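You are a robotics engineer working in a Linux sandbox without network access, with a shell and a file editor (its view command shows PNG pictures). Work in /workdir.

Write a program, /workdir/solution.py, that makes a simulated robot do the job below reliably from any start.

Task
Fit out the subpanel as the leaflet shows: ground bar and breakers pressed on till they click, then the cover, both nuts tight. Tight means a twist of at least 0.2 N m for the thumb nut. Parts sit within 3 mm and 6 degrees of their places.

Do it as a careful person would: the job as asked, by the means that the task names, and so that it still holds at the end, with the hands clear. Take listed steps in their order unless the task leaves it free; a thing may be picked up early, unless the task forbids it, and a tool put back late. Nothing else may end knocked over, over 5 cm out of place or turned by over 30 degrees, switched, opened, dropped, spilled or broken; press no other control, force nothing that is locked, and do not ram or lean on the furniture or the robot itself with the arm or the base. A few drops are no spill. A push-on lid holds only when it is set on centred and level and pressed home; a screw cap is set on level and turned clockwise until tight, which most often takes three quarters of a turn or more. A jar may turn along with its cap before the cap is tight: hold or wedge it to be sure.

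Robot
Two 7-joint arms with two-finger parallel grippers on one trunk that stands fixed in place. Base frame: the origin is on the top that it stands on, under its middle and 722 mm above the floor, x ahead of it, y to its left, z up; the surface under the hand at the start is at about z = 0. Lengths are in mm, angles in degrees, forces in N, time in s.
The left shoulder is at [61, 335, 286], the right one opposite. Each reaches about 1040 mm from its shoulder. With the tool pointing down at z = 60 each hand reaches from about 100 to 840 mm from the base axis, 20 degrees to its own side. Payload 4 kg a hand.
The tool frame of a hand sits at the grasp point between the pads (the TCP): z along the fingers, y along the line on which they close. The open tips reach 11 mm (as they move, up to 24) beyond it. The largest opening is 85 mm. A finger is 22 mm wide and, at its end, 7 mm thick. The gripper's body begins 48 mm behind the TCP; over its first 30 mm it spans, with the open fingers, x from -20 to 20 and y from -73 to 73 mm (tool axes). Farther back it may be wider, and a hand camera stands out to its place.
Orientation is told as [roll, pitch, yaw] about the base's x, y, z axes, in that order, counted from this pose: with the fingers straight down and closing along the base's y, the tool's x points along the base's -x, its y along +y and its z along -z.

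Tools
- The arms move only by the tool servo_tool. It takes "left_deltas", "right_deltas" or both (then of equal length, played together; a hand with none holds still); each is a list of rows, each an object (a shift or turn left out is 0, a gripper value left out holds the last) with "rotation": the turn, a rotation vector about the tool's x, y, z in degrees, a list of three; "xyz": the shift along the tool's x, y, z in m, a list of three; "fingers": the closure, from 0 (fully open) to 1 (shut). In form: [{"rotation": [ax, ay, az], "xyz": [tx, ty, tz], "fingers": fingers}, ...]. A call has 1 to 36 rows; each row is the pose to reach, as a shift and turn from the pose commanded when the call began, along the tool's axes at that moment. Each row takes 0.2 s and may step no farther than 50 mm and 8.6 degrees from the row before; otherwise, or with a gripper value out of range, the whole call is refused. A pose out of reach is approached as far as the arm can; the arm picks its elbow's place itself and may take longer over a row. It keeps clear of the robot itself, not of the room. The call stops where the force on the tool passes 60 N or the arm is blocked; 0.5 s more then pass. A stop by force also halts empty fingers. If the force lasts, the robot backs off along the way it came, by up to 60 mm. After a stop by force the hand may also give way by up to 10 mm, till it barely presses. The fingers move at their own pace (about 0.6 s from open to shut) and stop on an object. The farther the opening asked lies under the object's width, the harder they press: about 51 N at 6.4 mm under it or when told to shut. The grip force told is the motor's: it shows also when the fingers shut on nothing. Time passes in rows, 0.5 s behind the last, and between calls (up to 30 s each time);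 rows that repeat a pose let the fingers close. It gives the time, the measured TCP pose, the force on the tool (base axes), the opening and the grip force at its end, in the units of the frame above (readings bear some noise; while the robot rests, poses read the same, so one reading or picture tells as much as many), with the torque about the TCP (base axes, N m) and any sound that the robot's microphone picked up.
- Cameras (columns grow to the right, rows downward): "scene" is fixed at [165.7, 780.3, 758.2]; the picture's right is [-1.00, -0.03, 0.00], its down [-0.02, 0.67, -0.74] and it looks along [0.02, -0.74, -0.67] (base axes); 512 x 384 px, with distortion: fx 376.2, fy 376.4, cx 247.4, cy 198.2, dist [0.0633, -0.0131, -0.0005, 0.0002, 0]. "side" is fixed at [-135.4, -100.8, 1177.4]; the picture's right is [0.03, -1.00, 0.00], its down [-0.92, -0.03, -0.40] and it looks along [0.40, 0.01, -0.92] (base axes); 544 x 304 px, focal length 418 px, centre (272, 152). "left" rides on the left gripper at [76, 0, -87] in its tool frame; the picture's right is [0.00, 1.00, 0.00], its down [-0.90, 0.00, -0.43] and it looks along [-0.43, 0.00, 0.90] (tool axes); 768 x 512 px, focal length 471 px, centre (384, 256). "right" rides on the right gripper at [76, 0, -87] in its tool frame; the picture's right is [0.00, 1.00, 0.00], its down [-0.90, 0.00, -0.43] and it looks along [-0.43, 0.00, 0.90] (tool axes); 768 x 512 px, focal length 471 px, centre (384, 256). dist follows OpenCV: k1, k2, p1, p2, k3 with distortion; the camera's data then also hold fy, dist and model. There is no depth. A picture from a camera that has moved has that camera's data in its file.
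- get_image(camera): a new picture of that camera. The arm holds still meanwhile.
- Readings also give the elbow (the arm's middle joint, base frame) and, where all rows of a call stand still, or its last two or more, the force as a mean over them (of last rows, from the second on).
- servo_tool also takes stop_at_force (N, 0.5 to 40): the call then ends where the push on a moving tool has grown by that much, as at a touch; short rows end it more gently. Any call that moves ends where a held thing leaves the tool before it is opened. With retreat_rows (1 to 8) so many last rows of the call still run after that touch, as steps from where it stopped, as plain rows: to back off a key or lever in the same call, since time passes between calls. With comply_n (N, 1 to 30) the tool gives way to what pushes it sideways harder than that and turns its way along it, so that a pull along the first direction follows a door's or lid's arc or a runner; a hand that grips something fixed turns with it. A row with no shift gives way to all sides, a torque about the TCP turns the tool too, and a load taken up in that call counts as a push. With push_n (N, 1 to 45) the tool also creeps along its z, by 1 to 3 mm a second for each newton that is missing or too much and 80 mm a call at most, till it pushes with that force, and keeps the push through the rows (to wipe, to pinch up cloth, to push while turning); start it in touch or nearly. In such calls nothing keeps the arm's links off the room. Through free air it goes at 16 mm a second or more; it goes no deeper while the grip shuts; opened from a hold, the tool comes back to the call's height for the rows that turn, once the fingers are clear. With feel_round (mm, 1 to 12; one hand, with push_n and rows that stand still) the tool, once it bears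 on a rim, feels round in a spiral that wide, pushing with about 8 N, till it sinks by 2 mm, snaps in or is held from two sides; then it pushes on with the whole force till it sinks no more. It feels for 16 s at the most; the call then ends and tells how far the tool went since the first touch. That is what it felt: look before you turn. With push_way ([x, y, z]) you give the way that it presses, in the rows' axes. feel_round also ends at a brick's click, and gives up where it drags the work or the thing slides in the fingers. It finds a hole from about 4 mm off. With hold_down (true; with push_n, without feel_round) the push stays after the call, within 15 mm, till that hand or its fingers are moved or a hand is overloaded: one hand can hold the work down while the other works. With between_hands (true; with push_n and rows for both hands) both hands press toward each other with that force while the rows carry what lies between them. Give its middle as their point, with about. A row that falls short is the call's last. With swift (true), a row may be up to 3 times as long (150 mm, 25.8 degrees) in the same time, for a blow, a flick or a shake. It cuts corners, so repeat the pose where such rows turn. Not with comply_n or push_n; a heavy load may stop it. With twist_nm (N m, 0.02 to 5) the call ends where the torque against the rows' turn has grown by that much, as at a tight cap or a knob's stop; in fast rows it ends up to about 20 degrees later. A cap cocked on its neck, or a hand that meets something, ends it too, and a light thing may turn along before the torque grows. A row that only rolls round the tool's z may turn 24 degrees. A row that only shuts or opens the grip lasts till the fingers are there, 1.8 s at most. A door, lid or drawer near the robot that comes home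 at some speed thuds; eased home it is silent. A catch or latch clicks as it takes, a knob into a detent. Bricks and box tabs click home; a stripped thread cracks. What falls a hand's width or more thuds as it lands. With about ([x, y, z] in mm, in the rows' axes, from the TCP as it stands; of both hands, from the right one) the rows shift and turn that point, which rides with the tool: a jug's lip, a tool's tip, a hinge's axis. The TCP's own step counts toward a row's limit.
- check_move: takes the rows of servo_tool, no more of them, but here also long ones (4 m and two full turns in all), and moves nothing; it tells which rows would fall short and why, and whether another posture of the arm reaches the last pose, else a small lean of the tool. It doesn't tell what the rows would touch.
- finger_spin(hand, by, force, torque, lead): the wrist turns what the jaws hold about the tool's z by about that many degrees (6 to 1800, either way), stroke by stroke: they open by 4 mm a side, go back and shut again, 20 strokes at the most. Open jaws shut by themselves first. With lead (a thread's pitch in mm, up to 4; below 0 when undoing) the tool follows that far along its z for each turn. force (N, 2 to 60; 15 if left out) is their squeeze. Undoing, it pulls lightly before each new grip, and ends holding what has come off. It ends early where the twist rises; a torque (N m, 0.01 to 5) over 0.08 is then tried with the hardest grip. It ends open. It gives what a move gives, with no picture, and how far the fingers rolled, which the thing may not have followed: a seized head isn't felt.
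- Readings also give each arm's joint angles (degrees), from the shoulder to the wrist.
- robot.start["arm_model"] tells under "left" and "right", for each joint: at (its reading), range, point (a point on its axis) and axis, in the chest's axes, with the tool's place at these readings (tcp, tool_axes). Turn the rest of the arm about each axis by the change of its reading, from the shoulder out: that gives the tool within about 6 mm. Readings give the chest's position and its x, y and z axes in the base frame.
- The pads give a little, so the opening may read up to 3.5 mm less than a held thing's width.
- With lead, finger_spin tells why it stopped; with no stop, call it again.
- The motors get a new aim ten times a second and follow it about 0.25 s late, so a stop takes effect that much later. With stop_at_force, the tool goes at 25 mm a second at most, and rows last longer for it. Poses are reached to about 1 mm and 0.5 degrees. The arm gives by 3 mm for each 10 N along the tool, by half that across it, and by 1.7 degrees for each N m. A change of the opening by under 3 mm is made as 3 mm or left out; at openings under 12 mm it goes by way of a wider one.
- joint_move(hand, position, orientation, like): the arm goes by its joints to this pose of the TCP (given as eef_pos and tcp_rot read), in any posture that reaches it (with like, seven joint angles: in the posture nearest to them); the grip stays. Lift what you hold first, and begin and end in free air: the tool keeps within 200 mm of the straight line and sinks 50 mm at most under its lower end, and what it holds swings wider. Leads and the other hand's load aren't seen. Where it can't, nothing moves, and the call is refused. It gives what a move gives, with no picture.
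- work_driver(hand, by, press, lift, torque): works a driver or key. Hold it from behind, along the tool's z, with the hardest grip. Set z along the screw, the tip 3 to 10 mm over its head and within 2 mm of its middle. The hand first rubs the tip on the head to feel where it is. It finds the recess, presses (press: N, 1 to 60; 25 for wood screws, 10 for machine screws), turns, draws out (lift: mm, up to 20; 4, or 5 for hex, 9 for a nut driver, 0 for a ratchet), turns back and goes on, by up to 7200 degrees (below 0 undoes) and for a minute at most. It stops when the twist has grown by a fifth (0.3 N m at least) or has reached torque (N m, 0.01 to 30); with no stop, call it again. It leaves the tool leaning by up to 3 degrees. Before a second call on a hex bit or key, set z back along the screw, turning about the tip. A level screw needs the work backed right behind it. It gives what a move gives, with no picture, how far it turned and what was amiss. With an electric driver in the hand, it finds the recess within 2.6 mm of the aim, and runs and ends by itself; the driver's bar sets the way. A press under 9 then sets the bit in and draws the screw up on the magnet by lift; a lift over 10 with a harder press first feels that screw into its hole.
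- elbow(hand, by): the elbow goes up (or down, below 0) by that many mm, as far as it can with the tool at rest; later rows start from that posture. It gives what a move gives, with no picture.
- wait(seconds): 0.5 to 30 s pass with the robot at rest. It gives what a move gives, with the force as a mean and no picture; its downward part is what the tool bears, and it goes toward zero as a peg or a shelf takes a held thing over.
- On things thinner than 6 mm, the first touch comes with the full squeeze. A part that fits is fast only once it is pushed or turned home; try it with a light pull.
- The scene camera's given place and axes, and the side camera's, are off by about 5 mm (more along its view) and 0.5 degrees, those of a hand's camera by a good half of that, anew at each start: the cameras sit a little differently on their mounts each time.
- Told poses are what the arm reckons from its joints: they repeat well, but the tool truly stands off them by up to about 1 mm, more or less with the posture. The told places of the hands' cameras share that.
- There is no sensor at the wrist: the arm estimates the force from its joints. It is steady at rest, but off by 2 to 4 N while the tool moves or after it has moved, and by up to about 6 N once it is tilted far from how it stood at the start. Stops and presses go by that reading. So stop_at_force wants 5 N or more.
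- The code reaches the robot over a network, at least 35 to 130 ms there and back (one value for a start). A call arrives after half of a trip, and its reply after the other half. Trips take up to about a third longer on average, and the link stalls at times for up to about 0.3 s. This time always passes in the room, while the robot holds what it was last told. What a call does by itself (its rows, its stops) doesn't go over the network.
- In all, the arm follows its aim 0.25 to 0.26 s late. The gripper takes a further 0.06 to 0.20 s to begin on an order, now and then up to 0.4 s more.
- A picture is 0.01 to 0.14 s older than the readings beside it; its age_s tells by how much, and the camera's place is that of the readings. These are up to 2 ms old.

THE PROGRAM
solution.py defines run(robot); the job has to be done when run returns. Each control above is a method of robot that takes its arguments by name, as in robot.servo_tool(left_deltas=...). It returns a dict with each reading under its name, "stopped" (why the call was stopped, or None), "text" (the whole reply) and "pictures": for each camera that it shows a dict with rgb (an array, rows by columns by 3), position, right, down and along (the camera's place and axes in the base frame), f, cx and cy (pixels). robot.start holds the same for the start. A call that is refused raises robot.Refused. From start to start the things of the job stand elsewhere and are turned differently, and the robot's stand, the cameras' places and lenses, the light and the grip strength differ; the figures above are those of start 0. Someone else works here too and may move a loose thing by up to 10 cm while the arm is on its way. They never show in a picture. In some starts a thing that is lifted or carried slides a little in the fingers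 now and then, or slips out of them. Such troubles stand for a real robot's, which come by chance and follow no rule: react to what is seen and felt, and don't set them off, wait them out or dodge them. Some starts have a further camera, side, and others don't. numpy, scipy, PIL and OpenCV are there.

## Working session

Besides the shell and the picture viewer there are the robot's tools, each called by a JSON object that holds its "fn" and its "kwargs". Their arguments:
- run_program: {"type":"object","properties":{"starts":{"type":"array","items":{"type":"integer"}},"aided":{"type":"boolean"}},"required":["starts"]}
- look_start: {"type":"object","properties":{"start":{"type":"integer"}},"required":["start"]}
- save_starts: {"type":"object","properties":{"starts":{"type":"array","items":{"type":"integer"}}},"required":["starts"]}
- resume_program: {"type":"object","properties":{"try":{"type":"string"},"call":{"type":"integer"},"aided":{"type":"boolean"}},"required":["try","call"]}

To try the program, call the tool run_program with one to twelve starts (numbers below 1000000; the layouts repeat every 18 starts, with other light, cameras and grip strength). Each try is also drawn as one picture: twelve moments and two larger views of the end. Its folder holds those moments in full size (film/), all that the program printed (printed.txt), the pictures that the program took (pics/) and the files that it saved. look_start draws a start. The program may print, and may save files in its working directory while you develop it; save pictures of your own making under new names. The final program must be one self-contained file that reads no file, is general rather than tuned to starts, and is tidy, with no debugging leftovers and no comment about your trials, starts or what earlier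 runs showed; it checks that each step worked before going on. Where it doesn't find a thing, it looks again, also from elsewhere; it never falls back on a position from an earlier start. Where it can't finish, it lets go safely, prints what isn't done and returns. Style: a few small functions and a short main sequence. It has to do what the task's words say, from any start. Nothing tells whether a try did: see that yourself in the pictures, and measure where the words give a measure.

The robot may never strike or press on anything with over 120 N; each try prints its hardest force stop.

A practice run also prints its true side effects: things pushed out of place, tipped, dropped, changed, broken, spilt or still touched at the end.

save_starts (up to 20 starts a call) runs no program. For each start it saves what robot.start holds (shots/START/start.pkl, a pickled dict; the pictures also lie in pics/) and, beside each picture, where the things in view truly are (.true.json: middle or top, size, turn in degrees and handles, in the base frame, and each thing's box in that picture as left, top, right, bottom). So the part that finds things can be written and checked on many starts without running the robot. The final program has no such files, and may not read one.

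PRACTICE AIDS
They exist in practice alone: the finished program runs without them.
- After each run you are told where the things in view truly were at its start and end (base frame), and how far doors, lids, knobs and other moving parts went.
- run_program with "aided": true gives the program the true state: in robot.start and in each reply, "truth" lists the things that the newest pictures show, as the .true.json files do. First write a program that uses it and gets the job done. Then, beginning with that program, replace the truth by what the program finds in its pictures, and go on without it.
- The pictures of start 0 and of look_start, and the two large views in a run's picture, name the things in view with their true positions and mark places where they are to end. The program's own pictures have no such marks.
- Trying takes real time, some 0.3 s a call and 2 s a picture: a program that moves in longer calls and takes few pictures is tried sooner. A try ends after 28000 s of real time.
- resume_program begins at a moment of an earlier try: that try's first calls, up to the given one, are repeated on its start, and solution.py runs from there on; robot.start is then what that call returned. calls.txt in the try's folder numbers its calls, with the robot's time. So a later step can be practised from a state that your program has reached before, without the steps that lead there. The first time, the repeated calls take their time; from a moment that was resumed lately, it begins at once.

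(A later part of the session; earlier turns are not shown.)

{"fn": "run_program", "kwargs": {"starts": [3,12]}}

```text
start 3: the program ran to its end; ended at 463 s after 217 calls; force stops 0; side effects: none; picture: runs/011_start3/film.png
truly, at the start (base frame, mm): panel cover middle [318.0, -605.0, 21.0], turned 111.0 degrees; forty amp breaker middle [342.0, -53.0, 25.0], turned 137.0 degrees; twenty amp breaker middle [596.0, 36.0, 12.0], turned -62.0 degrees; twenty amp breaker middle [70.0, 108.0, 12.0], turned 163.0 degrees; fifteen amp breaker middle [470.0, -148.0, 12.0], turned -100.0 degrees; twenty amp breaker middle [91.0, -94.0, 12.0], turned 180.0 degrees; fifteen amp breaker middle [391.0, 87.0, 12.0], turned -105.0 degrees; fifteen amp breaker middle [240.0, 158.0, 12.0], turned -85.0 degrees; ground bar middle [241.0, 17.0, 8.0], turned 77.0 degrees; thumb nut middle [213.0, -102.0, 9.0], turned 123.0 degrees; thumb nut middle [462.0, -26.0, 9.0], turned -168.0 degrees; subpanel leaflet middle [669.0, -320.0, 133.0], turned -95.0 degrees; batten rest middle [327.0, -542.0, 6.0], turned -65.0 degrees
truly, at the end (base frame, mm): panel cover middle [318.0, -605.0, 21.0], turned 111.0 degrees; forty amp breaker middle [342.0, -53.0, 25.0], turned 137.0 degrees; twenty amp breaker middle [596.0, 36.0, 12.0], turned -62.0 degrees; twenty amp breaker middle [70.0, 108.0, 12.0], turned 163.0 degrees; fifteen amp breaker middle [470.0, -148.0, 12.0], turned -100.0 degrees; twenty amp breaker middle [91.0, -94.0, 12.0], turned 180.0 degrees; fifteen amp breaker middle [391.0, 87.0, 12.0], turned -105.0 degrees; fifteen amp breaker middle [240.0, 158.0, 12.0], turned -85.0 degrees; ground bar middle [420.0, 240.0, 60.0], turned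 43.0 degrees; thumb nut middle [213.0, -102.0, 9.0], turned 123.0 degrees; thumb nut middle [462.0, -26.0, 9.0], turned -168.0 degrees
solution.py:1296: UserWarning: Gimbal lock detected. Setting third angle to zero since it is not possible to uniquely determine all angles.
  planner, (_, hand, grasp, site, end) = choose(bench, kind, seats)
Stopped: the ground bar could not be fitted. Not fitted: ground bar, 40 A breaker, 20 A breaker, 20 A breaker, 20 A breaker, 15 A breaker, 15 A breaker, 15 A breaker, cover, thumb nut, thumb nut. 462.6

start 12: the program ran to its end; ended at 2592 s after 1054 calls; force stops 0; side effects: none; picture: runs/011_start12/film.png
truly, at the start (base frame, mm): panel cover middle [283.0, -515.0, 22.0], turned -28.0 degrees; forty amp breaker middle [346.0, 332.0, 25.0], turned 7.0 degrees; twenty amp breaker middle [150.0, 170.0, 12.0], turned 159.0 degrees; twenty amp breaker middle [169.0, -128.0, 37.0], turned -2.0 degrees; fifteen amp breaker middle [472.0, 81.0, 12.0], turned -51.0 degrees; twenty amp breaker middle [324.0, 151.0, 12.0], turned -60.0 degrees; fifteen amp breaker middle [263.0, 85.0, 37.0], turned -96.0 degrees; fifteen amp breaker middle [172.0, 357.0, 12.0], turned 175.0 degrees; ground bar middle [519.0, 295.0, 8.0], turned -136.0 degrees; thumb nut middle [348.0, 421.0, 9.0], turned 133.0 degrees; thumb nut middle [227.0, 262.0, 9.0], turned 174.0 degrees; subpanel leaflet middle [660.0, -117.0, 133.0], turned -95.0 degrees; batten rest middle [285.0, -416.0, 6.0], turned -87.0 degrees
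truly, at the end (base frame, mm): panel cover middle [283.0, -515.0, 22.0], turned -28.0 degrees; forty amp breaker middle [346.0, 332.0, 25.0], turned 7.0 degrees; twenty amp breaker middle [150.0, 170.0, 12.0], turned 159.0 degrees; twenty amp breaker middle [169.0, -128.0, 37.0], turned -2.0 degrees; fifteen amp breaker middle [472.0, 81.0, 12.0], turned -51.0 degrees; twenty amp breaker middle [324.0, 151.0, 12.0], turned -60.0 degrees; fifteen amp breaker middle [263.0, 85.0, 37.0], turned -96.0 degrees; fifteen amp breaker middle [172.0, 357.0, 12.0], turned 175.0 degrees; ground bar middle [510.0, 241.0, 60.0], turned 138.0 degrees; thumb nut middle [348.0, 421.0, 9.0], turned 133.0 degrees; thumb nut middle [227.0, 262.0, 9.0], turned 174.0 degrees; subpanel leaflet middle [660.0, -117.0, 133.0], turned -95.0 degrees
solution.py:1296: UserWarning: Gimbal lock detected. Setting third angle to zero since it is not possible to uniquely determine all angles.
  planner, (_, hand, grasp, site, end) = choose(bench, kind, seats)
Stopped: the ground bar could not be fitted. Not fitted: ground bar, 40 A breaker, 20 A breaker, 20 A breaker, 20 A breaker, 15 A breaker, 15 A breaker, 15 A breaker, cover, thumb nut, thumb nut. 2591.5
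```

```bash
cd /workdir; grep -v 'joint\|  pic' runs/011_start3/log.txt | cut -c1-230 | sed -n '12,75p'
```

```text
    90 c43   seen grou 0.81 d3.4; 40 A 0.75 d3.7; 20 A 0.76 d4.1; 15 A 0.79 d3.4; thum 0.83 d3.5; 20 A 0.88 d3.3;
   140 c56 CALIB left [300.1, -279.7, 0.1, -0.1, 0.0, -89.6] mount [0.81, -0.47, -2.77, 0.29, -0.16, -0.07] 0.92
   173 c71 CALIB right [300.1, -279.9, 0.1, 0.0, 0.0, -89.5] mount [0.88, 1.92, 2.89, -0.06, 0.07, -0.25] 0.94
   173 c71 PLAN ground bar right w32 lean 30/60 cost 394 [224.3, 24.2, 7.6, 90.0, 0.0, 76.8] ->  [408.9, 228.9, 60.0, -135.0, -90.0, 0.0] cpu 9
   190 c74     servo r [249.6, 62.8, 134.1, 0.1, -30.2, -103.4] F [1.4, -1.4, -0.7] w 48.4   
   190 c75   seen grou 0.79 d3.4; thum 0.74 d2.7; 20 A 0.64 d5.0; GONE 40 A [341. -50.  25.];
   193 c76     servo r [251.5, 59.9, 133.8, 0.1, -30.2, -103.1] F [0.9, -1.9, 0.0] w 48.4   
   198 c77     servo r [243.8, 29.3, 28.6, 0.1, -30.3, -102.9] F [-0.1, -0.6, 0.7] w 48.1 {'stop_at_force': 10}  
   199 c78     servo r [243.5, 29.6, 28.1, -0.1, -29.7, -103.1] F [0.3, -1.0, -0.7] w 48.1   
   200 c79     servo r [244.0, 29.3, 28.4, 0.0, -29.8, -103.1] F [0.4, -0.9, -0.7] w 48.1   
   200 c80     servo r [244.8, 28.3, 29.4, -0.3, -30.2, -103.0] F [-0.3, 0.2, 0.1] w 48.1   
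   202 c81     servo r [244.9, 28.3, 29.4, -0.3, -30.2, -103.0] F [-0.1, 0.0, 0.6] w 32.5   
   204 c82     servo r [243.9, 28.3, 134.4, -0.4, -30.2, -103.0] F [0.7, -1.5, -1.4] w 32.5   
   204 c83   HELD grou met 0.75 moved [0.0, 3.5, -0.1, 5.5, 0.4, -2.4]
   215 c89   HELD grou met 0.69 moved [-0.5, -0.5, 1.0, -0.2, -0.2, 0.0]
   216 c90     servo r [434.5, 222.7, 175.6, 0.9, 59.7, -49.9] F [0.1, -0.3, 0.3] w 32.5   
   221 c91     servo r [434.7, 223.3, 83.8, 0.8, 59.7, -50.0] F [-1.0, -0.4, 0.5] w 32.5 {'stop_at_force': 8}  
   222 c92     servo r [434.5, 223.3, 84.6, 0.9, 59.7, -49.9] F [-1.0, -0.4, 0.6] w 32.5   
   222 c93     servo r [434.4, 223.3, 84.4, 1.0, 59.2, -49.4] F [-0.5, -0.1, 0.3] w 32.5   
   223 c94     servo r [434.5, 223.4, 84.1, 0.9, 59.7, -50.0] F [-1.3, 0.2, -0.2] w 32.5   
   225 c95     servo r [434.3, 223.6, 71.9, 1.0, 59.8, -49.8] F [-1.3, -2.8, 4.8] w 32.5 {'stop_at_force': 8}  
   225 c95   LOWER grou gap -0.36 off [-0.3, -0.4, 0.2, -0.1, 0.0, 0.2]
   226 c96     servo r [434.2, 223.7, 72.0, 0.9, 59.7, -49.9] F [-0.5, -1.0, 0.9] w 32.5   
   228 c97     servo r [434.2, 223.8, 72.0, 0.9, 59.7, -49.9] F [-0.4, -1.2, 0.6] w 49.3   
   230 c98     servo r [468.8, 181.2, 177.3, 1.0, 59.6, -49.8] F [-1.8, -0.9, 0.6] w 49.3   
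   233 c100   seen 15 A 0.56 d4.5; 15 A 0.84 d4.8; thum 0.84 d0.9; 20 A 0.71 d1.3; 15 A 0.72 d1.1; NEW 40 A 0.86 [342. -53.  25.];
   233 c100 PLAN ground bar left w12 lean 30/60 cost 182 [408.9, 228.9, 60.0, -135.0, -90.0, 0.0] ->  [660.0, 270.0, 0.0, 0.0, 0.0, 180.0] cpu 1
   248 c104     servo l [456.8, 277.2, 190.5, -0.1, -30.0, -135.0] F [-1.1, 1.7, 0.5] w 27.5   
   248 c105   seen 15 A 0.64 d1.2; 15 A 0.64 d1.7; thum 0.85 d1.9; 20 A 0.69 d1.1; 15 A 0.76 d0.4;
   248 c105 PRINT Setback: the ground bar does not lie as expected.
   254 c106     wait l [456.8, 277.2, 190.5, -0.1, -30.0, -135.0] F [-0.9, 1.6, 0.6] w 27.5   
   255 c107     wait r [228.9, -328.7, 578.2, 17.4, -9.8, -61.4] F [0.6, -1.2, 0.8] w 49.3   
   257 c108     wait l [456.8, 277.2, 190.5, -0.1, -30.0, -135.0] F [-0.8, 1.7, 0.6] w 27.5   
   258 c109     wait r [228.9, -328.7, 578.2, 17.4, -9.8, -61.4] F [0.6, -1.2, 0.8] w 49.3   
   260 c110     wait l [456.8, 277.2, 190.4, -0.1, -30.0, -135.0] F [-1.0, 1.6, 0.6] w 27.5   
   261 c111     wait r [228.9, -328.7, 578.2, 17.4, -9.8, -61.4] F [0.6, -1.2, 0.8] w 49.3   
   261 c111 PLAN ground bar left w12 lean 30/60 cost 302 [408.9, 228.9, 60.0, -135.0, -90.0, 0.0] ->  [660.0, 270.0, 0.0, 0.0, 0.0, 180.0] cpu 1
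   265 c113     servo l [456.8, 277.2, 190.4, -0.1, -30.0, -135.0] F [-0.9, 1.8, 0.7] w 27.5   
   265 c114   seen 15 A 0.64 d0.0; 15 A 0.63 d0.2; thum 0.85 d0.0; 20 A 0.70 d0.1; 15 A 0.75 d0.1;
   265 c114 PRINT Setback: the ground bar does not lie as expected.
   270 c115     wait l [456.8, 277.2, 190.5, -0.1, -30.0, -135.0] F [-0.9, 1.7, 0.7] w 27.5   
   271 c116     wait r [228.9, -328.7, 578.2, 17.4, -9.8, -61.4] F [0.6, -1.2, 0.8] w 49.3   
   273 c117     wait l [456.8, 277.2, 190.5, -0.1, -30.0, -135.0] F [-0.9, 1.8, 0.7] w 27.5   
   274 c118     wait r [228.9, -328.7, 578.2, 17.4, -9.8, -61.4] F [0.6, -1.2, 0.7] w 49.3   
   276 c119     wait l [456.8, 277.2, 190.4, -0.1, -30.0, -135.0] F [-0.8, 1.7, 0.7] w 27.5   
   278 c120     wait r [228.9, -328.7, 578.2, 17.4, -9.8, -61.4] F [0.7, -1.2, 0.8] w 49.3   
   278 c120 PLAN ground bar left w12 lean 30/60 cost 422 [408.9, 228.9, 60.0, -135.0, -90.0, 0.0] ->  [660.0, 270.0, 0.0, 0.0, 0.0, 180.0] cpu 1
   281 c122     servo l [456.8, 277.2, 190.4, -0.1, -30.0, -135.0] F [-0.8, 1.7, 0.7] w 27.5   
   281 c123   seen 15 A 0.63 d0.1; 15 A 0.63 d0.1; thum 0.83 d0.1; 20 A 0.68 d0.1; 15 A 0.74 d0.1; GONE grou [420. 240.  60.];
   281 c123 PRINT Setback: the ground bar does not lie as expected.
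   286 c124     wait l [456.8, 277.2, 190.5, -0.1, -30.0, -135.0] F [-0.9, 1.8, 0.6] w 27.5   
   288 c125     wait r [228.9, -328.7, 578.2, 17.4, -9.8, -61.4] F [0.7, -1.2, 0.8] w 49.3   
   290 c126     wait l [456.8, 277.2, 190.5, -0.1, -30.0, -135.0] F [-0.8, 1.8, 0.7] w 27.5   
   291 c127     wait r [228.9, -328.7, 578.2, 17.4, -9.8, -61.4] F [0.8, -1.2, 0.8] w 49.3   
   293 c128     wait l [456.8, 277.2, 190.4, -0.1, -30.0, -135.0] F [-0.9, 1.7, 0.7] w 27.5   
   294 c129     wait r [228.9, -328.7, 578.2, 17.4, -9.8, -61.4] F [0.7, -1.1, 0.8] w 49.3   
   299 c132   seen 20 A 0.68 d2.5; 15 A 0.72 d0.9; thum 0.88 d1.6; 15 A 0.57 d4.6; 40 A 0.69 d1.9; NEW grou 0.80 [420. 241.  60.];
   299 c132 PLAN ground bar left w12 lean 30/60 cost 196 [408.7, 229.6, 60.0, -43.9, 90.0, 0.0] ->  [690.0, 150.0, 0.0, 0.0, 0.0, -45.0] cpu 1
   310 c135     servo l [457.7, 276.9, 190.6, 0.2, -30.0, -136.3] F [1.3, 1.1, 0.3] w 27.5   
   310 c136   seen 15 A 0.64 d0.3; 15 A 0.60 d1.1; thum 0.85 d2.0; 20 A 0.68 d1.1; 15 A 0.72 d4.2;
   310 c136 PRINT Setback: the ground bar does not lie as expected.
   316 c137     wait l [457.7, 276.9, 190.6, 0.2, -30.0, -136.3] F [1.2, 1.1, 0.4] w 27.5   
   318 c138     wait r [228.9, -328.7, 578.2, 17.4, -9.8, -61.4] F [0.6, -1.1, 0.7] w 49.3   
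   319 c139     wait l [457.7, 276.8, 190.6, 0.2, -30.0, -136.3] F [1.1, 1.0, 0.6] w 27.5   
```

```bash
cd /workdir; grep 'PLAN\|PRINT\|CALIB\|HELD\|LOWER\|END\|NEW\|GONE' runs/011_start12/log.txt | cut -c1-200 | sed -n '5,34p'; ls -la --time-style=full-iso runs/011_start12/log.txt runs/011_start12/st001.pkl
```

```text
   108 c51   seen thum 0.81 d7.9; NEW 20 A 0.69 [ 164. -127.   37.];
   177 c70 CALIB left [299.7, -80.1, -0.1, 0.1, -0.0, -93.1] mount [-2.9, 0.07, -0.04, 0.07, -0.07, 2.99] 0.93
   204 c84 CALIB right [299.6, -80.4, -0.3, -0.1, -0.0, -90.6] mount [2.14, 4.64, -5.18, 0.27, 0.03, 0.9] 0.93
   227 c94   seen 15 A 0.62 d7.7; NEW grou 0.64 [529. 287.   8.]; NEW 20 A 0.86 [327. 154.  12.]; GONE grou [516. 296.   8.]; GONE 20 A [327. 154.  12.];
   261 c108   seen cove 0.63 d6.3; NEW 20 A 0.70 [ 172. -128.   37.]; GONE 20 A [ 172. -128.   37.];
   290 c120   seen 40 A 0.81 d3.2; thum 0.81 d6.9; NEW grou 0.67 [516. 287.   8.]; NEW 15 A 0.58 [458.  77.  12.]; NEW thum 0.87 [222. 270.   9.]; GONE thum [229. 261.   9.]; GONE 15 A [475.  82.  12.
   304 c124   seen NEW 40 A 0.62 [346. 320.  25.]; NEW 15 A 0.80 [173. 355.  12.]; NEW thum 0.84 [223. 257.   9.]; GONE 40 A [345. 334.  25.]; GONE thum [222. 270.   9.];
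   326 c133   seen grou 0.83 d12.2; NEW thum 0.82 [352. 434.   9.]; GONE thum [351. 423.   9.];
   350 c142   seen NEW thum 0.84 [338. 421.   9.]; GONE thum [352. 434.   9.];
   354 c144   seen NEW thum 0.86 [340. 410.   9.]; GONE thum [338. 421.   9.];
   363 c148   seen 15 A 0.53 d11.6; NEW grou 0.62 [512. 286.   8.]; NEW 40 A 0.66 [341. 332.  25.]; NEW thum 0.86 [347. 420.   9.]; NEW thum 0.87 [218. 268.   9.]; GONE grou [516. 299.   8.]; GONE 40 
   369 c152   seen thum 0.85 d0.5; thum 0.87 d0.4; NEW grou 0.73 [512. 286.   8.]; NEW 40 A 0.73 [340. 333.  25.]; GONE grou [512. 286.   8.]; GONE 40 A [340. 333.  25.];
   373 c154   seen thum 0.86 d0.6; thum 0.88 d0.7; grou 0.62 d0.6; NEW 40 A 0.71 [341. 332.  25.]; GONE 40 A [341. 332.  25.];
   380 c158   seen thum 0.86 d0.7; thum 0.88 d0.6; 40 A 0.73 d0.5; NEW grou 0.74 [512. 286.   8.]; GONE grou [512. 286.   8.];
   405 c168   seen thum 0.86 d0.4; thum 0.87 d0.6; 40 A 0.65 d0.6; NEW 20 A 0.53 [309. 153.  12.]; GONE 20 A [325. 149.  12.];
   414 c172 PLAN ground bar left w32 lean 45/45 cost 324 [522.5, 273.9, 7.6, 90.0, 0.0, -138.8] ->  [498.9, 251.1, 60.0, 45.0, 90.0, 0.0] cpu 2
   428 c177   seen grou 0.78 d9.7; GONE 15 A [458.  77.  12.]; GONE 15 A [168. 365.  12.]; GONE 40 A [341. 333.  25.]; GONE 20 A [309. 153.  12.];
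   443 c185   HELD grou met 0.81 moved [-0.1, -2.8, -0.7, -5.2, -0.2, 5.8]
   455 c190   HELD grou met 0.7 moved [1.9, 0.6, -0.3, 0.2, 0.2, -0.3]
   466 c196   LOWER grou gap 0.36 off [-0.6, 0.2, 0.2, 0.1, 0.2, -0.5]
   474 c201   seen 20 A 0.62 d11.8; NEW 20 A 0.85 [325. 151.  12.]; NEW 15 A 0.59 [183. 364.  12.]; NEW thum 0.87 [233. 266.   9.]; GONE thum [218. 268.   9.];
   479 c203   seen thum 0.85 d4.8; grou 0.65 d10.0; 20 A 0.57 d9.7; 15 A 0.63 d10.3; thum 0.86 d10.1; NEW 40 A 0.86 [346. 332.  25.]; NEW 15 A 0.57 [458.  75.  12.];
   487 c207   seen thum 0.85 d9.1; 15 A 0.81 d9.0; thum 0.85 d9.3; 40 A 0.63 d8.1; NEW 20 A 0.68 [139. 172.  12.]; GONE 20 A [151. 179.  12.];
   500 c213   seen 20 A 0.85 d9.6; 40 A 0.63 d12.5; 15 A 0.55 d10.3; NEW 20 A 0.56 [150. 179.  12.]; NEW thum 0.83 [362. 419.   9.]; NEW thum 0.67 [231. 267.   9.]; GONE thum [351. 412.   9.]; GONE th
   511 c217   seen thum 0.82 d11.5; NEW 40 A 0.56 [343. 323.  25.]; NEW 20 A 0.62 [313. 141.  12.]; NEW thum 0.85 [350. 411.   9.]; GONE 20 A [324. 151.  12.]; GONE 40 A [345. 332.  25.]; GONE thum [3
   523 c221   seen 20 A 0.68 d0.4; thum 0.83 d15.5; NEW 40 A 0.69 [355. 331.  25.]; NEW 20 A 0.85 [324. 150.  12.]; GONE 40 A [355. 331.  25.]; GONE 20 A [313. 141.  12.];
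   568 c237   seen 15 A 0.79 d9.7; thum 0.79 d9.9; 40 A 0.58 d8.0; 20 A 0.71 d10.3; NEW 20 A 0.70 [139. 171.  12.]; GONE 20 A [151. 179.  12.];
   568 c237 PLAN ground bar left w12 lean 30/60 cost 192 [492.9, 243.1, 60.0, 44.6, 90.0, 0.0] ->  [630.0, 210.0, 0.0, 0.0, 0.0, -45.0] cpu 2
   586 c244   seen thum 0.72 d2.7; NEW thum 0.59 [200. 276.   9.]; GONE grou [504. 232.  60.]; GONE thum [222. 258.   9.]; GONE 20 A [313. 143.  12.]; GONE 20 A [139. 171.  12.];
   586 c244 PRINT Setback: the ground bar does not lie as expected.
-rw-r--r-- 1 agent agent 113133 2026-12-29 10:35:12.772907561 +0000 runs/011_start12/log.txt
-rw-r--r-- 1 agent agent   1476 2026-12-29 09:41:35.362927456 +0000 runs/011_start12/st001.pkl
```

```bash
cd /workdir && ls && wc -l src/*
```

```text
build.sh
cal1.py
cal2.py
cal3.py
data.py
eng.py
k0.tmp
kin0.py
lib.py
meas.py
mk.sh
mock0.py
mont.py
par1.pkl
pics
runs
shots
solution.py
src
start0
t1.py
t10.py
t2.py
t3.py
t4.py
t5.py
t6.py
t7.py
t8.py
t9.py
tri.py
truth.py
v
xall.py
xall2.py
xall3.py
xl3.py
xl4.py
xlib.py
xlib2.py
  155 src/a_geometry.py
   52 src/b_parts.py
  166 src/c_arm.py
  209 src/d_vision.py
  151 src/e_kinds.py
  111 src/f_hand.py
  189 src/g_bench.py
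  114 src/h_plan.py
  217 src/i_job.py
   37 src/x_survey.py
   63 src/z_dev.py
 1464 total
```

```bash
cd /workdir && cat src/a_geometry.py src/b_parts.py src/c_arm.py
```

```text
"""Fits out the subpanel: ground bar, breakers, cover and thumb nuts, in the leaflet's order.

The hand cameras find the parts by matching their shapes. A part that lies the wrong way up or
out of the fitting hand's reach is first set down anew. Lengths are in mm, angles in degrees.
"""
import re
from collections import Counter
from contextlib import suppress
from copy import copy
from functools import cache
from itertools import islice, product

import cv2
import numpy as np
from scipy.optimize import least_squares
from scipy.spatial.transform import Rotation

X, Y, Z = np.eye(3)
inv = np.linalg.inv


class Setback(Exception):
    """A step did not work; the text says why."""


# ---------------------------------------------------------------- geometry

def norm(v):
    return np.linalg.norm(v, axis=-1)


def unit(v):
    return v / norm(v)[..., None]


def turn(axis, degrees):
    """Rotation matrices about a unit axis, for one angle or an array of them."""
    angle = np.radians(np.asarray(degrees, float))[..., None, None]
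    x, y, z = axis
    cross = np.array([[0, -z, y], [z, 0, -x], [-y, x, 0]], float)
    return np.eye(3) + np.sin(angle) * cross + (1 - np.cos(angle)) * (cross @ cross)


def frame(rotation, position=(0, 0, 0)):
    matrix = np.eye(4)
    matrix[:3, :3], matrix[:3, 3] = rotation, position
    return matrix


def pose(x=0, y=0, z=0, yaw=0, pitch=0, roll=0):
    return frame(turn(Z, yaw) @ turn(Y, pitch) @ turn(X, roll), (x, y, z))


def squared(axes):
    """The rotation matrix nearest to these columns."""
    u, _, vt = np.linalg.svd(np.array(axes, float))
    return u @ vt


def screw(step):
    """The frame of a shift and a rotation vector, given as six numbers."""
    return frame(Rotation.from_rotvec(step[3:], degrees=True).as_matrix(), step[:3])


def step_between(start, end):
    """The shift and rotation vector that lead from one frame to another, in the first's axes."""
    move = inv(start) @ end
    return np.r_[move[:3, 3], Rotation.from_matrix(move[:3, :3]).as_rotvec(degrees=True)]


def at(place, points):
    return np.asarray(points, float) @ place[:3, :3].T + place[:3, 3]


def prism(polygon, heights, colour, place=np.eye(4)):
    """A convex solid: its lower and upper ring of corners, and its colour."""
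    rings = [[(x, y, z) for x, y in polygon] for z in heights]
    return at(place, rings), colour


def block(x, y, z, colour='grey', place=np.eye(4)):
    """A cuboid; each extent is a pair of limits or a half width."""
    (x0, x1), (y0, y1), z = (sorted(e) if np.ndim(e) else (-e, e) for e in (x, y, z))
    return prism([(x0, y0), (x1, y0), (x1, y1), (x0, y1)], z, colour, place)


def peg(x, y, radius, z, colour='grey', place=np.eye(4), sides=8):
    angles = np.arange(sides) * 2 * np.pi / sides
    return prism(np.c_[x + radius * np.cos(angles), y + radius * np.sin(angles)], z, colour, place)


def rod(start, end, radius):
    along = unit(np.subtract(end, start, dtype=float))
    across = unit(np.cross(along, np.eye(3)[np.abs(along).argmin()]))
    place = frame(np.c_[across, np.cross(along, across), along], start)
    return peg(0, 0, radius, (0, norm(np.subtract(end, start))), place=place)


def placed(solids, place):
    return [(at(place, rings), colour) for rings, colour in solids]


class Body:
    """A union of convex solids that tells distances and where rays meet it."""

    def __init__(self, solids):
        self.solids = solids
        normals, offsets = [], []
        for (low, high), _ in solids:
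            up = unit(high[0] - low[0])
            faces = np.vstack([unit(np.cross(np.roll(low, -1, 0) - low, up)), up, -up])
            normals.append(faces)
            offsets.append((faces * np.vstack([low, high[0], low[0]])).sum(1))
        self.first = np.cumsum([0] + [len(faces) for faces in normals[:-1]])
        self.normals, self.offsets = np.vstack(normals), np.concatenate(offsets)

    def distance(self, points):
        """A lower bound of each point's distance; below zero inside."""
        outside = self.normals @ points.reshape(-1, 3).T - self.offsets[:, None]
        nearest = np.min([part.max(0) for part in np.split(outside, self.first[1:])], 0)
        return nearest.reshape(points.shape[:-1])

    def cast(self, origin, rays):
        """For each ray the depth at which it meets the body (or inf), and the solid it meets."""
        slope = rays @ self.normals.T + 1e-9
        depth = (self.offsets - self.normals @ origin) / slope
        enter = np.maximum.reduceat(np.where(slope < 0, depth, -np.inf), self.first, 1)
        leave = np.minimum.reduceat(np.where(slope > 0, depth, np.inf), self.first, 1)
        enter = np.where((enter < leave) & (enter > 0), enter, np.inf)
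        return enter.min(1), enter.argmin(1)


def edge_points(solids, spacing):
    """Points spread along the solids' edges, and the edges' directions there."""
    points, directions = [], []
    for (low, high), _ in solids:
        starts = np.vstack([low, high, low])
        ends = np.vstack([np.roll(low, -1, 0), np.roll(high, -1, 0), high])
        for start, end in zip(starts, ends):
            length = norm(end - start)
            count = int(np.ceil(length / spacing(length))) if length > 1.2 else 0
            points += [start + (end - start) * (i + 1) / (count + 1) for i in range(count)]
            directions += [(end - start) / length] * count
    return np.array(points), np.array(directions)


def skin_points(solids, spacing):
    """Points on the faces of cuboids, their corners included."""
    points = []
    for (low, high), _ in solids:
        edges = np.array([low[1], low[3], high[0]]) - low[0]
        grid = np.array(list(product(*(np.linspace(0, 1, int(n / spacing) + 2) for n in norm(edges)))))
        points.append(low[0] + grid[(grid % 1 == 0).any(1)] @ edges)
    return np.vstack(points)


# ---------------------------------------------------------------- the things of the job

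PITCH = 25.4
SLOT_COLOURS = {0: 'green', 2: 'red', 3: 'red', 5: 'red', 4: 'blue', 6: 'blue', 7: 'blue'}
STUD_X = 129.2


def breaker(colour):
    half, toggle = (24.7, 19.9) if colour == 'green' else (12, 6.3)
    return [block(half, 36, (0, 48), 'dark'), block(half - .6, 21, (48, 62), 'dark'),
            block(toggle, (-12, -1), (62, 74), colour),
            block(half - 1.2, (5, 20), (62, 62.05), colour)]


def slot_span(slot):
    return (slot - 4) * PITCH, (slot - (2 if SLOT_COLOURS[slot] == 'green' else 3)) * PITCH


def cover():
    plate = [block(145, y, (0, 2)) for y in ((-3.5, 85), (-85, -48.5))]
    plate += [block((side * 102.3, side * 145), 85, (0, 2)) for side in (-1, 1)]
    squares = [block(np.add(slot_span(slot), (.65, -.65)), (27.7, 45.4), (2, 2.06), colour)
               for slot, colour in SLOT_COLOURS.items()]
    holes = [peg(side * STUD_X, 0, 4, (2, 2.03), 'hole') for side in (-1, 1)]
    return plate + squares + holes + [block(102, (25.6, 78), (2, 2.03), 'paper'),
                                      block(29.5, (6.5, 18.5), (2, 24), 'dark')]


def box():
    solids = [block(142.5, 82.5, (0, 2.5)), block(107.4, (-68.7, 16.2), (2.5, 12), 'black')]
    solids += [block(108, y, (12, 23.8), 'black') for y in ((-68.8, -64), (11.8, 16.6))]
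    for side, (z, colour) in product((-1, 1), (((0, 65.6), 'grey'), ((65.6, 65.7), 'rim'))):
        solids += [block(145, (side * 82.5, side * 85), z, colour),
                   block((side * 142.5, side * 145), 85, z, colour)]
    for side in (-1, 1):
        solids += [block((side * 119.7, side * 142.5), 14, (62.9, 65.9), 'rim'),
                   peg(side * STUD_X, 0, 3, (66, 82), 'rim')]
    return solids


def bar():
    return [block(60, 8, (0, 12), 'green'), block(59.7, 6, (12, 31.5), 'steel')]


def nut():
    return [peg(0, 0, 13.3, (4, 17), 'dark', sides=12), peg(0, 0, 7, (0, 4), 'dark'),
            peg(0, 0, 3.1, (17, 17.03), 'hole')]


LEAFLET_BOARD = pose(y=-96, z=6, roll=60)
LEAFLET = [block(225, (-12, 305), (-110, 6), 'paper', LEAFLET_BOARD)]

# ---------------------------------------------------------------- the robot's body

FULL_OPEN = 85
DOWN = pose(pitch=180)                      # the tool at roll, pitch and yaw 0
CAMERA = frame(np.c_[Y, (-.9027, 0, -.4303), (-.4303, 0, .9027)], (76, 0, -87))
REST_POSTURE = np.array([0, -25, 0, 75, 0, 110, 0.])
MAST = [peg(0, 0, 54, (0, 80)), block((-108, 78), 34, (70, 128)),
        rod((0, 0, 100), (-260, 0, 1200), 26)]
PALM = [block(20, 73, (-93, -48)), block(38, 38, (-170, -78)), block((-56, -32), 16, (-122, -80)),
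        block((62, 102), 15, (-116, -81)), block((30, 84), 46, (-162, -116))]


def tip_reach(width):
    """How far the fingertips reach beyond the TCP at this opening."""
    return np.sqrt(57.5 ** 2 - (width / 2 - 5.7) ** 2) - 33


def fingers(width):
    tip = tip_reach(width)
    pieces = [(11, 7, 38, 0), (11, 14, 38, 8), (14, 24, 44, 36), (16, 32, tip + 50, 43)]
    return [block(half, (side * width / 2, side * (width / 2 + thick)), (tip - back, tip - front))
            for half, thick, back, front in pieces for side in (-1, 1)]


def zyz_angles(rotation, flip):
    first = np.arctan2(rotation[:, 1, 2] * flip, rotation[:, 0, 2] * flip)
    second = np.arccos(np.clip(rotation[:, 2, 2], -1, 1)) * flip
    third = np.arctan2(rotation[:, 2, 1] * flip, -rotation[:, 2, 0] * flip)
    return np.degrees(np.c_[first, second, third])


class Arm:
    """Kinematics of one arm, from the model that the robot tells."""

    def __init__(self, model, chest):
        points = np.array(model['point'] + [model['tcp']], float) + chest
        axes = unit(np.array(model['axis'], float))
        tool = squared(np.transpose(model['tool_axes']))
        for j, reading in enumerate(model['at']):
            undo = turn(axes[j], -reading)
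            points[j + 1:] = (points[j + 1:] - points[j]) @ undo.T + points[j]
            axes[j + 1:] = axes[j + 1:] @ undo.T
            tool = undo @ tool
        self.points, self.axes, self.tool = points, axes, tool
        self.low, self.high = np.transpose(model['range'])
        self.shoulder = np.r_[points[0, :2], points[1, 2]]
        self.foot = rod(self.shoulder * [1, 1, 0], self.shoulder, 56)
        self.upper, self.fore, self.hand = np.diff(points[[1, 3, 5, 7], 2])

    def forward(self, angles):
        """Joint points with the TCP last, tool rotations and joint axes, for rows of angles."""
        rotation = np.tile(np.eye(3), (len(angles), 1, 1))
        points, axes = [np.tile(self.points[0], (len(angles), 1))], []
        for j in range(7):
            axes.append(rotation @ self.axes[j])
            rotation = rotation @ turn(self.axes[j], angles[:, j])
            points.append(points[-1] + rotation @ (self.points[j + 1] - self.points[j]))
        return np.stack(points, 1), rotation @ self.tool, np.stack(axes, 1)

    def tool_pose(self, angles):
        points, rotation, _ = self.forward(angles[None])
        return frame(rotation[0], points[0, 7])

    def follow(self, angles, target):
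        """Moves rows of angles to the target by small steps; also tells which get there well."""
        for _ in range(5):
            points, rotation, axes = self.forward(angles)
            twist = target[:3, :3] @ rotation.swapaxes(1, 2)
            twist = (twist - twist.swapaxes(1, 2))[:, [2, 0, 1], [1, 2, 0]] / 2
            error = np.c_[target[:3, 3] - points[:, 7], 300 * twist]
            rates = np.concatenate([np.cross(axes, points[:, 7:] - points[:, :7]), 300 * axes], 2)
            gain = np.linalg.solve(rates.swapaxes(1, 2) @ rates + 100 * np.eye(6), error[..., None])
            angles = angles + np.degrees(rates @ gain)[..., 0]
        return angles, (norm(error) < 1) & (self.leeway(angles) > 0)

    def leeway(self, angles):
        """Degrees left before a joint nears its end or the elbow or the wrist is stretched."""
        ends = np.minimum(angles - self.low, self.high - angles) - [8, 5, 8, 2, 8, 4, 8]
        return np.min([ends.min(1), angles[:, 3] - 20, np.abs(angles[:, 5]) - 12], 0)

    def postures(self, target):
        """Joint angles that reach the target, with the elbow swung out by various amounts."""
        line = target[:3, 3] - self.hand * target[:3, 2] - self.shoulder
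        span, line = norm(line), unit(line)
        bend = (span ** 2 - self.upper ** 2 - self.fore ** 2) / (2 * self.upper * self.fore)
        if not -.83 < bend < .95:
            return np.zeros((0, 7))
        bend = np.degrees(np.arccos(bend))
        ahead = (span ** 2 + self.upper ** 2 - self.fore ** 2) / (2 * span)
        up = turn(line, [.1, 20, -20, 45, -45]) @ unit(Z - line * line[2])
        z = unit(ahead * line + np.sqrt(self.upper ** 2 - ahead ** 2) * up)
        y = unit(np.cross(up, line))
        shoulder = np.stack([np.cross(y, z), y, z], 2)
        wrist = (shoulder @ turn(Y, bend)).swapaxes(1, 2) @ target[:3, :3] @ self.tool.T
        angles = np.vstack([np.c_[zyz_angles(shoulder, f), [bend] * len(up), zyz_angles(wrist, g)]
                            for f, g in product((1, -1), repeat=2)])
        angles *= np.sign(self.axes[:, 1] + self.axes[:, 2])
        angles, good = self.follow(angles[(np.abs(angles[:, [0, 2, 4]]) < [150, 110, 150]).all(1)], target)
        return angles[good]

    def links(self, angles):
        """The arm as solids, without its hand."""
        points = self.forward(angles[None])[0][0]
        foot, elbow, wrist, tcp = self.shoulder * [1, 1, 0], points[3], points[5], points[7]
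        joints = [(foot, self.shoulder), (self.shoulder, elbow), (elbow, wrist)]
        return [rod(a, b + 50 * unit(b - a), 62) for a, b in joints] + [
            rod(wrist + 50 * unit(wrist - tcp), (wrist + tcp) / 2, 54)]


class Space:
    """Tells how freely an arm moves among obstacles, with its fingers and what they hold."""

    def __init__(self, arm, obstacles, width, load=()):
        self.arm, self.obstacles = arm, Body(obstacles + [arm.foot])
        self.others = Body(obstacles)
        near, far = skin_points(fingers(width), 14), skin_points(PALM + list(load), 28)
        self.skin = np.vstack([near, far])
        self.padding = np.r_[[2.] * len(near), [8.] * len(far)]

    def hand_room(self, tools):
        """The hand's clearance at each of these tool poses."""
        skins = np.array([at(tool, self.skin) for tool in tools])
        return np.minimum(self.obstacles.distance(skins) - self.padding, skins[..., 2] - self.padding).min(1)

    def arm_room(self, angles):
        """The links' clearance, from the obstacles and from the hand, at each row of angles."""
        points, rotation, _ = self.arm.forward(angles)
        shoulder, elbow, wrist, tcp = (points[:, [j]] for j in (1, 3, 5, 7))
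        share = np.linspace(0, 1, 9)[:, None]
        upper = shoulder + share[2:] * (elbow - shoulder)
        lower = np.concatenate([elbow + share * (wrist - elbow), wrist + share[:4] * (tcp - wrist)], 1)
        skin = tcp + self.skin[::7] @ rotation.swapaxes(1, 2)
        return np.min([self.others.distance(upper).min(1) - 65,
                       np.minimum(self.obstacles.distance(lower), lower[..., 2]).min(1) - 55,
                       norm(skin[:, None] - upper[:, :, None]).min((1, 2)) - 75], 0)

    def room(self, angles):
        points, rotations, _ = self.arm.forward(angles)
        tools = [frame(rotation, tcp) for rotation, tcp in zip(rotations, points[:, 7])]
        return np.minimum(self.hand_room(tools), self.arm_room(angles))

    def passable(self, stops):
        """Whether the joints can run straight from stop to stop, with less room only near the ends."""
        legs = [np.linspace(a, b, int(np.abs(b - a).max() / 2.5) + 2) for a, b in zip(stops, stops[1:])]
        angles = np.vstack(legs)
        first, last = (room - 1 + np.abs(angles - end).max(1)
                       for room, end in zip(self.room(angles[[0, -1]]), angles[[0, -1]]))
        needed = np.minimum(np.minimum(first, last), 25)
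        return all((self.room(angles[rows]) >= needed[rows]).all()
                   for rows in (slice(3, None, 7), slice(None)) if len(angles[rows]))

    def route(self, start, end):
        """Stops that lead clear of everything from one posture to another, or None."""
        if self.passable([start, end]):
            return [start, end]
        dice = np.random.default_rng(0)
        for spread in np.linspace(0, 1, 60):
            stops = np.array([start, end])
            share = dice.uniform(.1, .25 + spread, (2, 1)) * [spread, 1, 1, 1, spread, spread, 0]
            stops += (REST_POSTURE - stops) * share.clip(0, 1) + dice.normal(0, 20 * spread, (2, 7))
            stops = stops.clip(self.arm.low + 8, self.arm.high - 8)
            if self.passable([start, *stops, end]):
                return [start, *stops, end]
        return None
```

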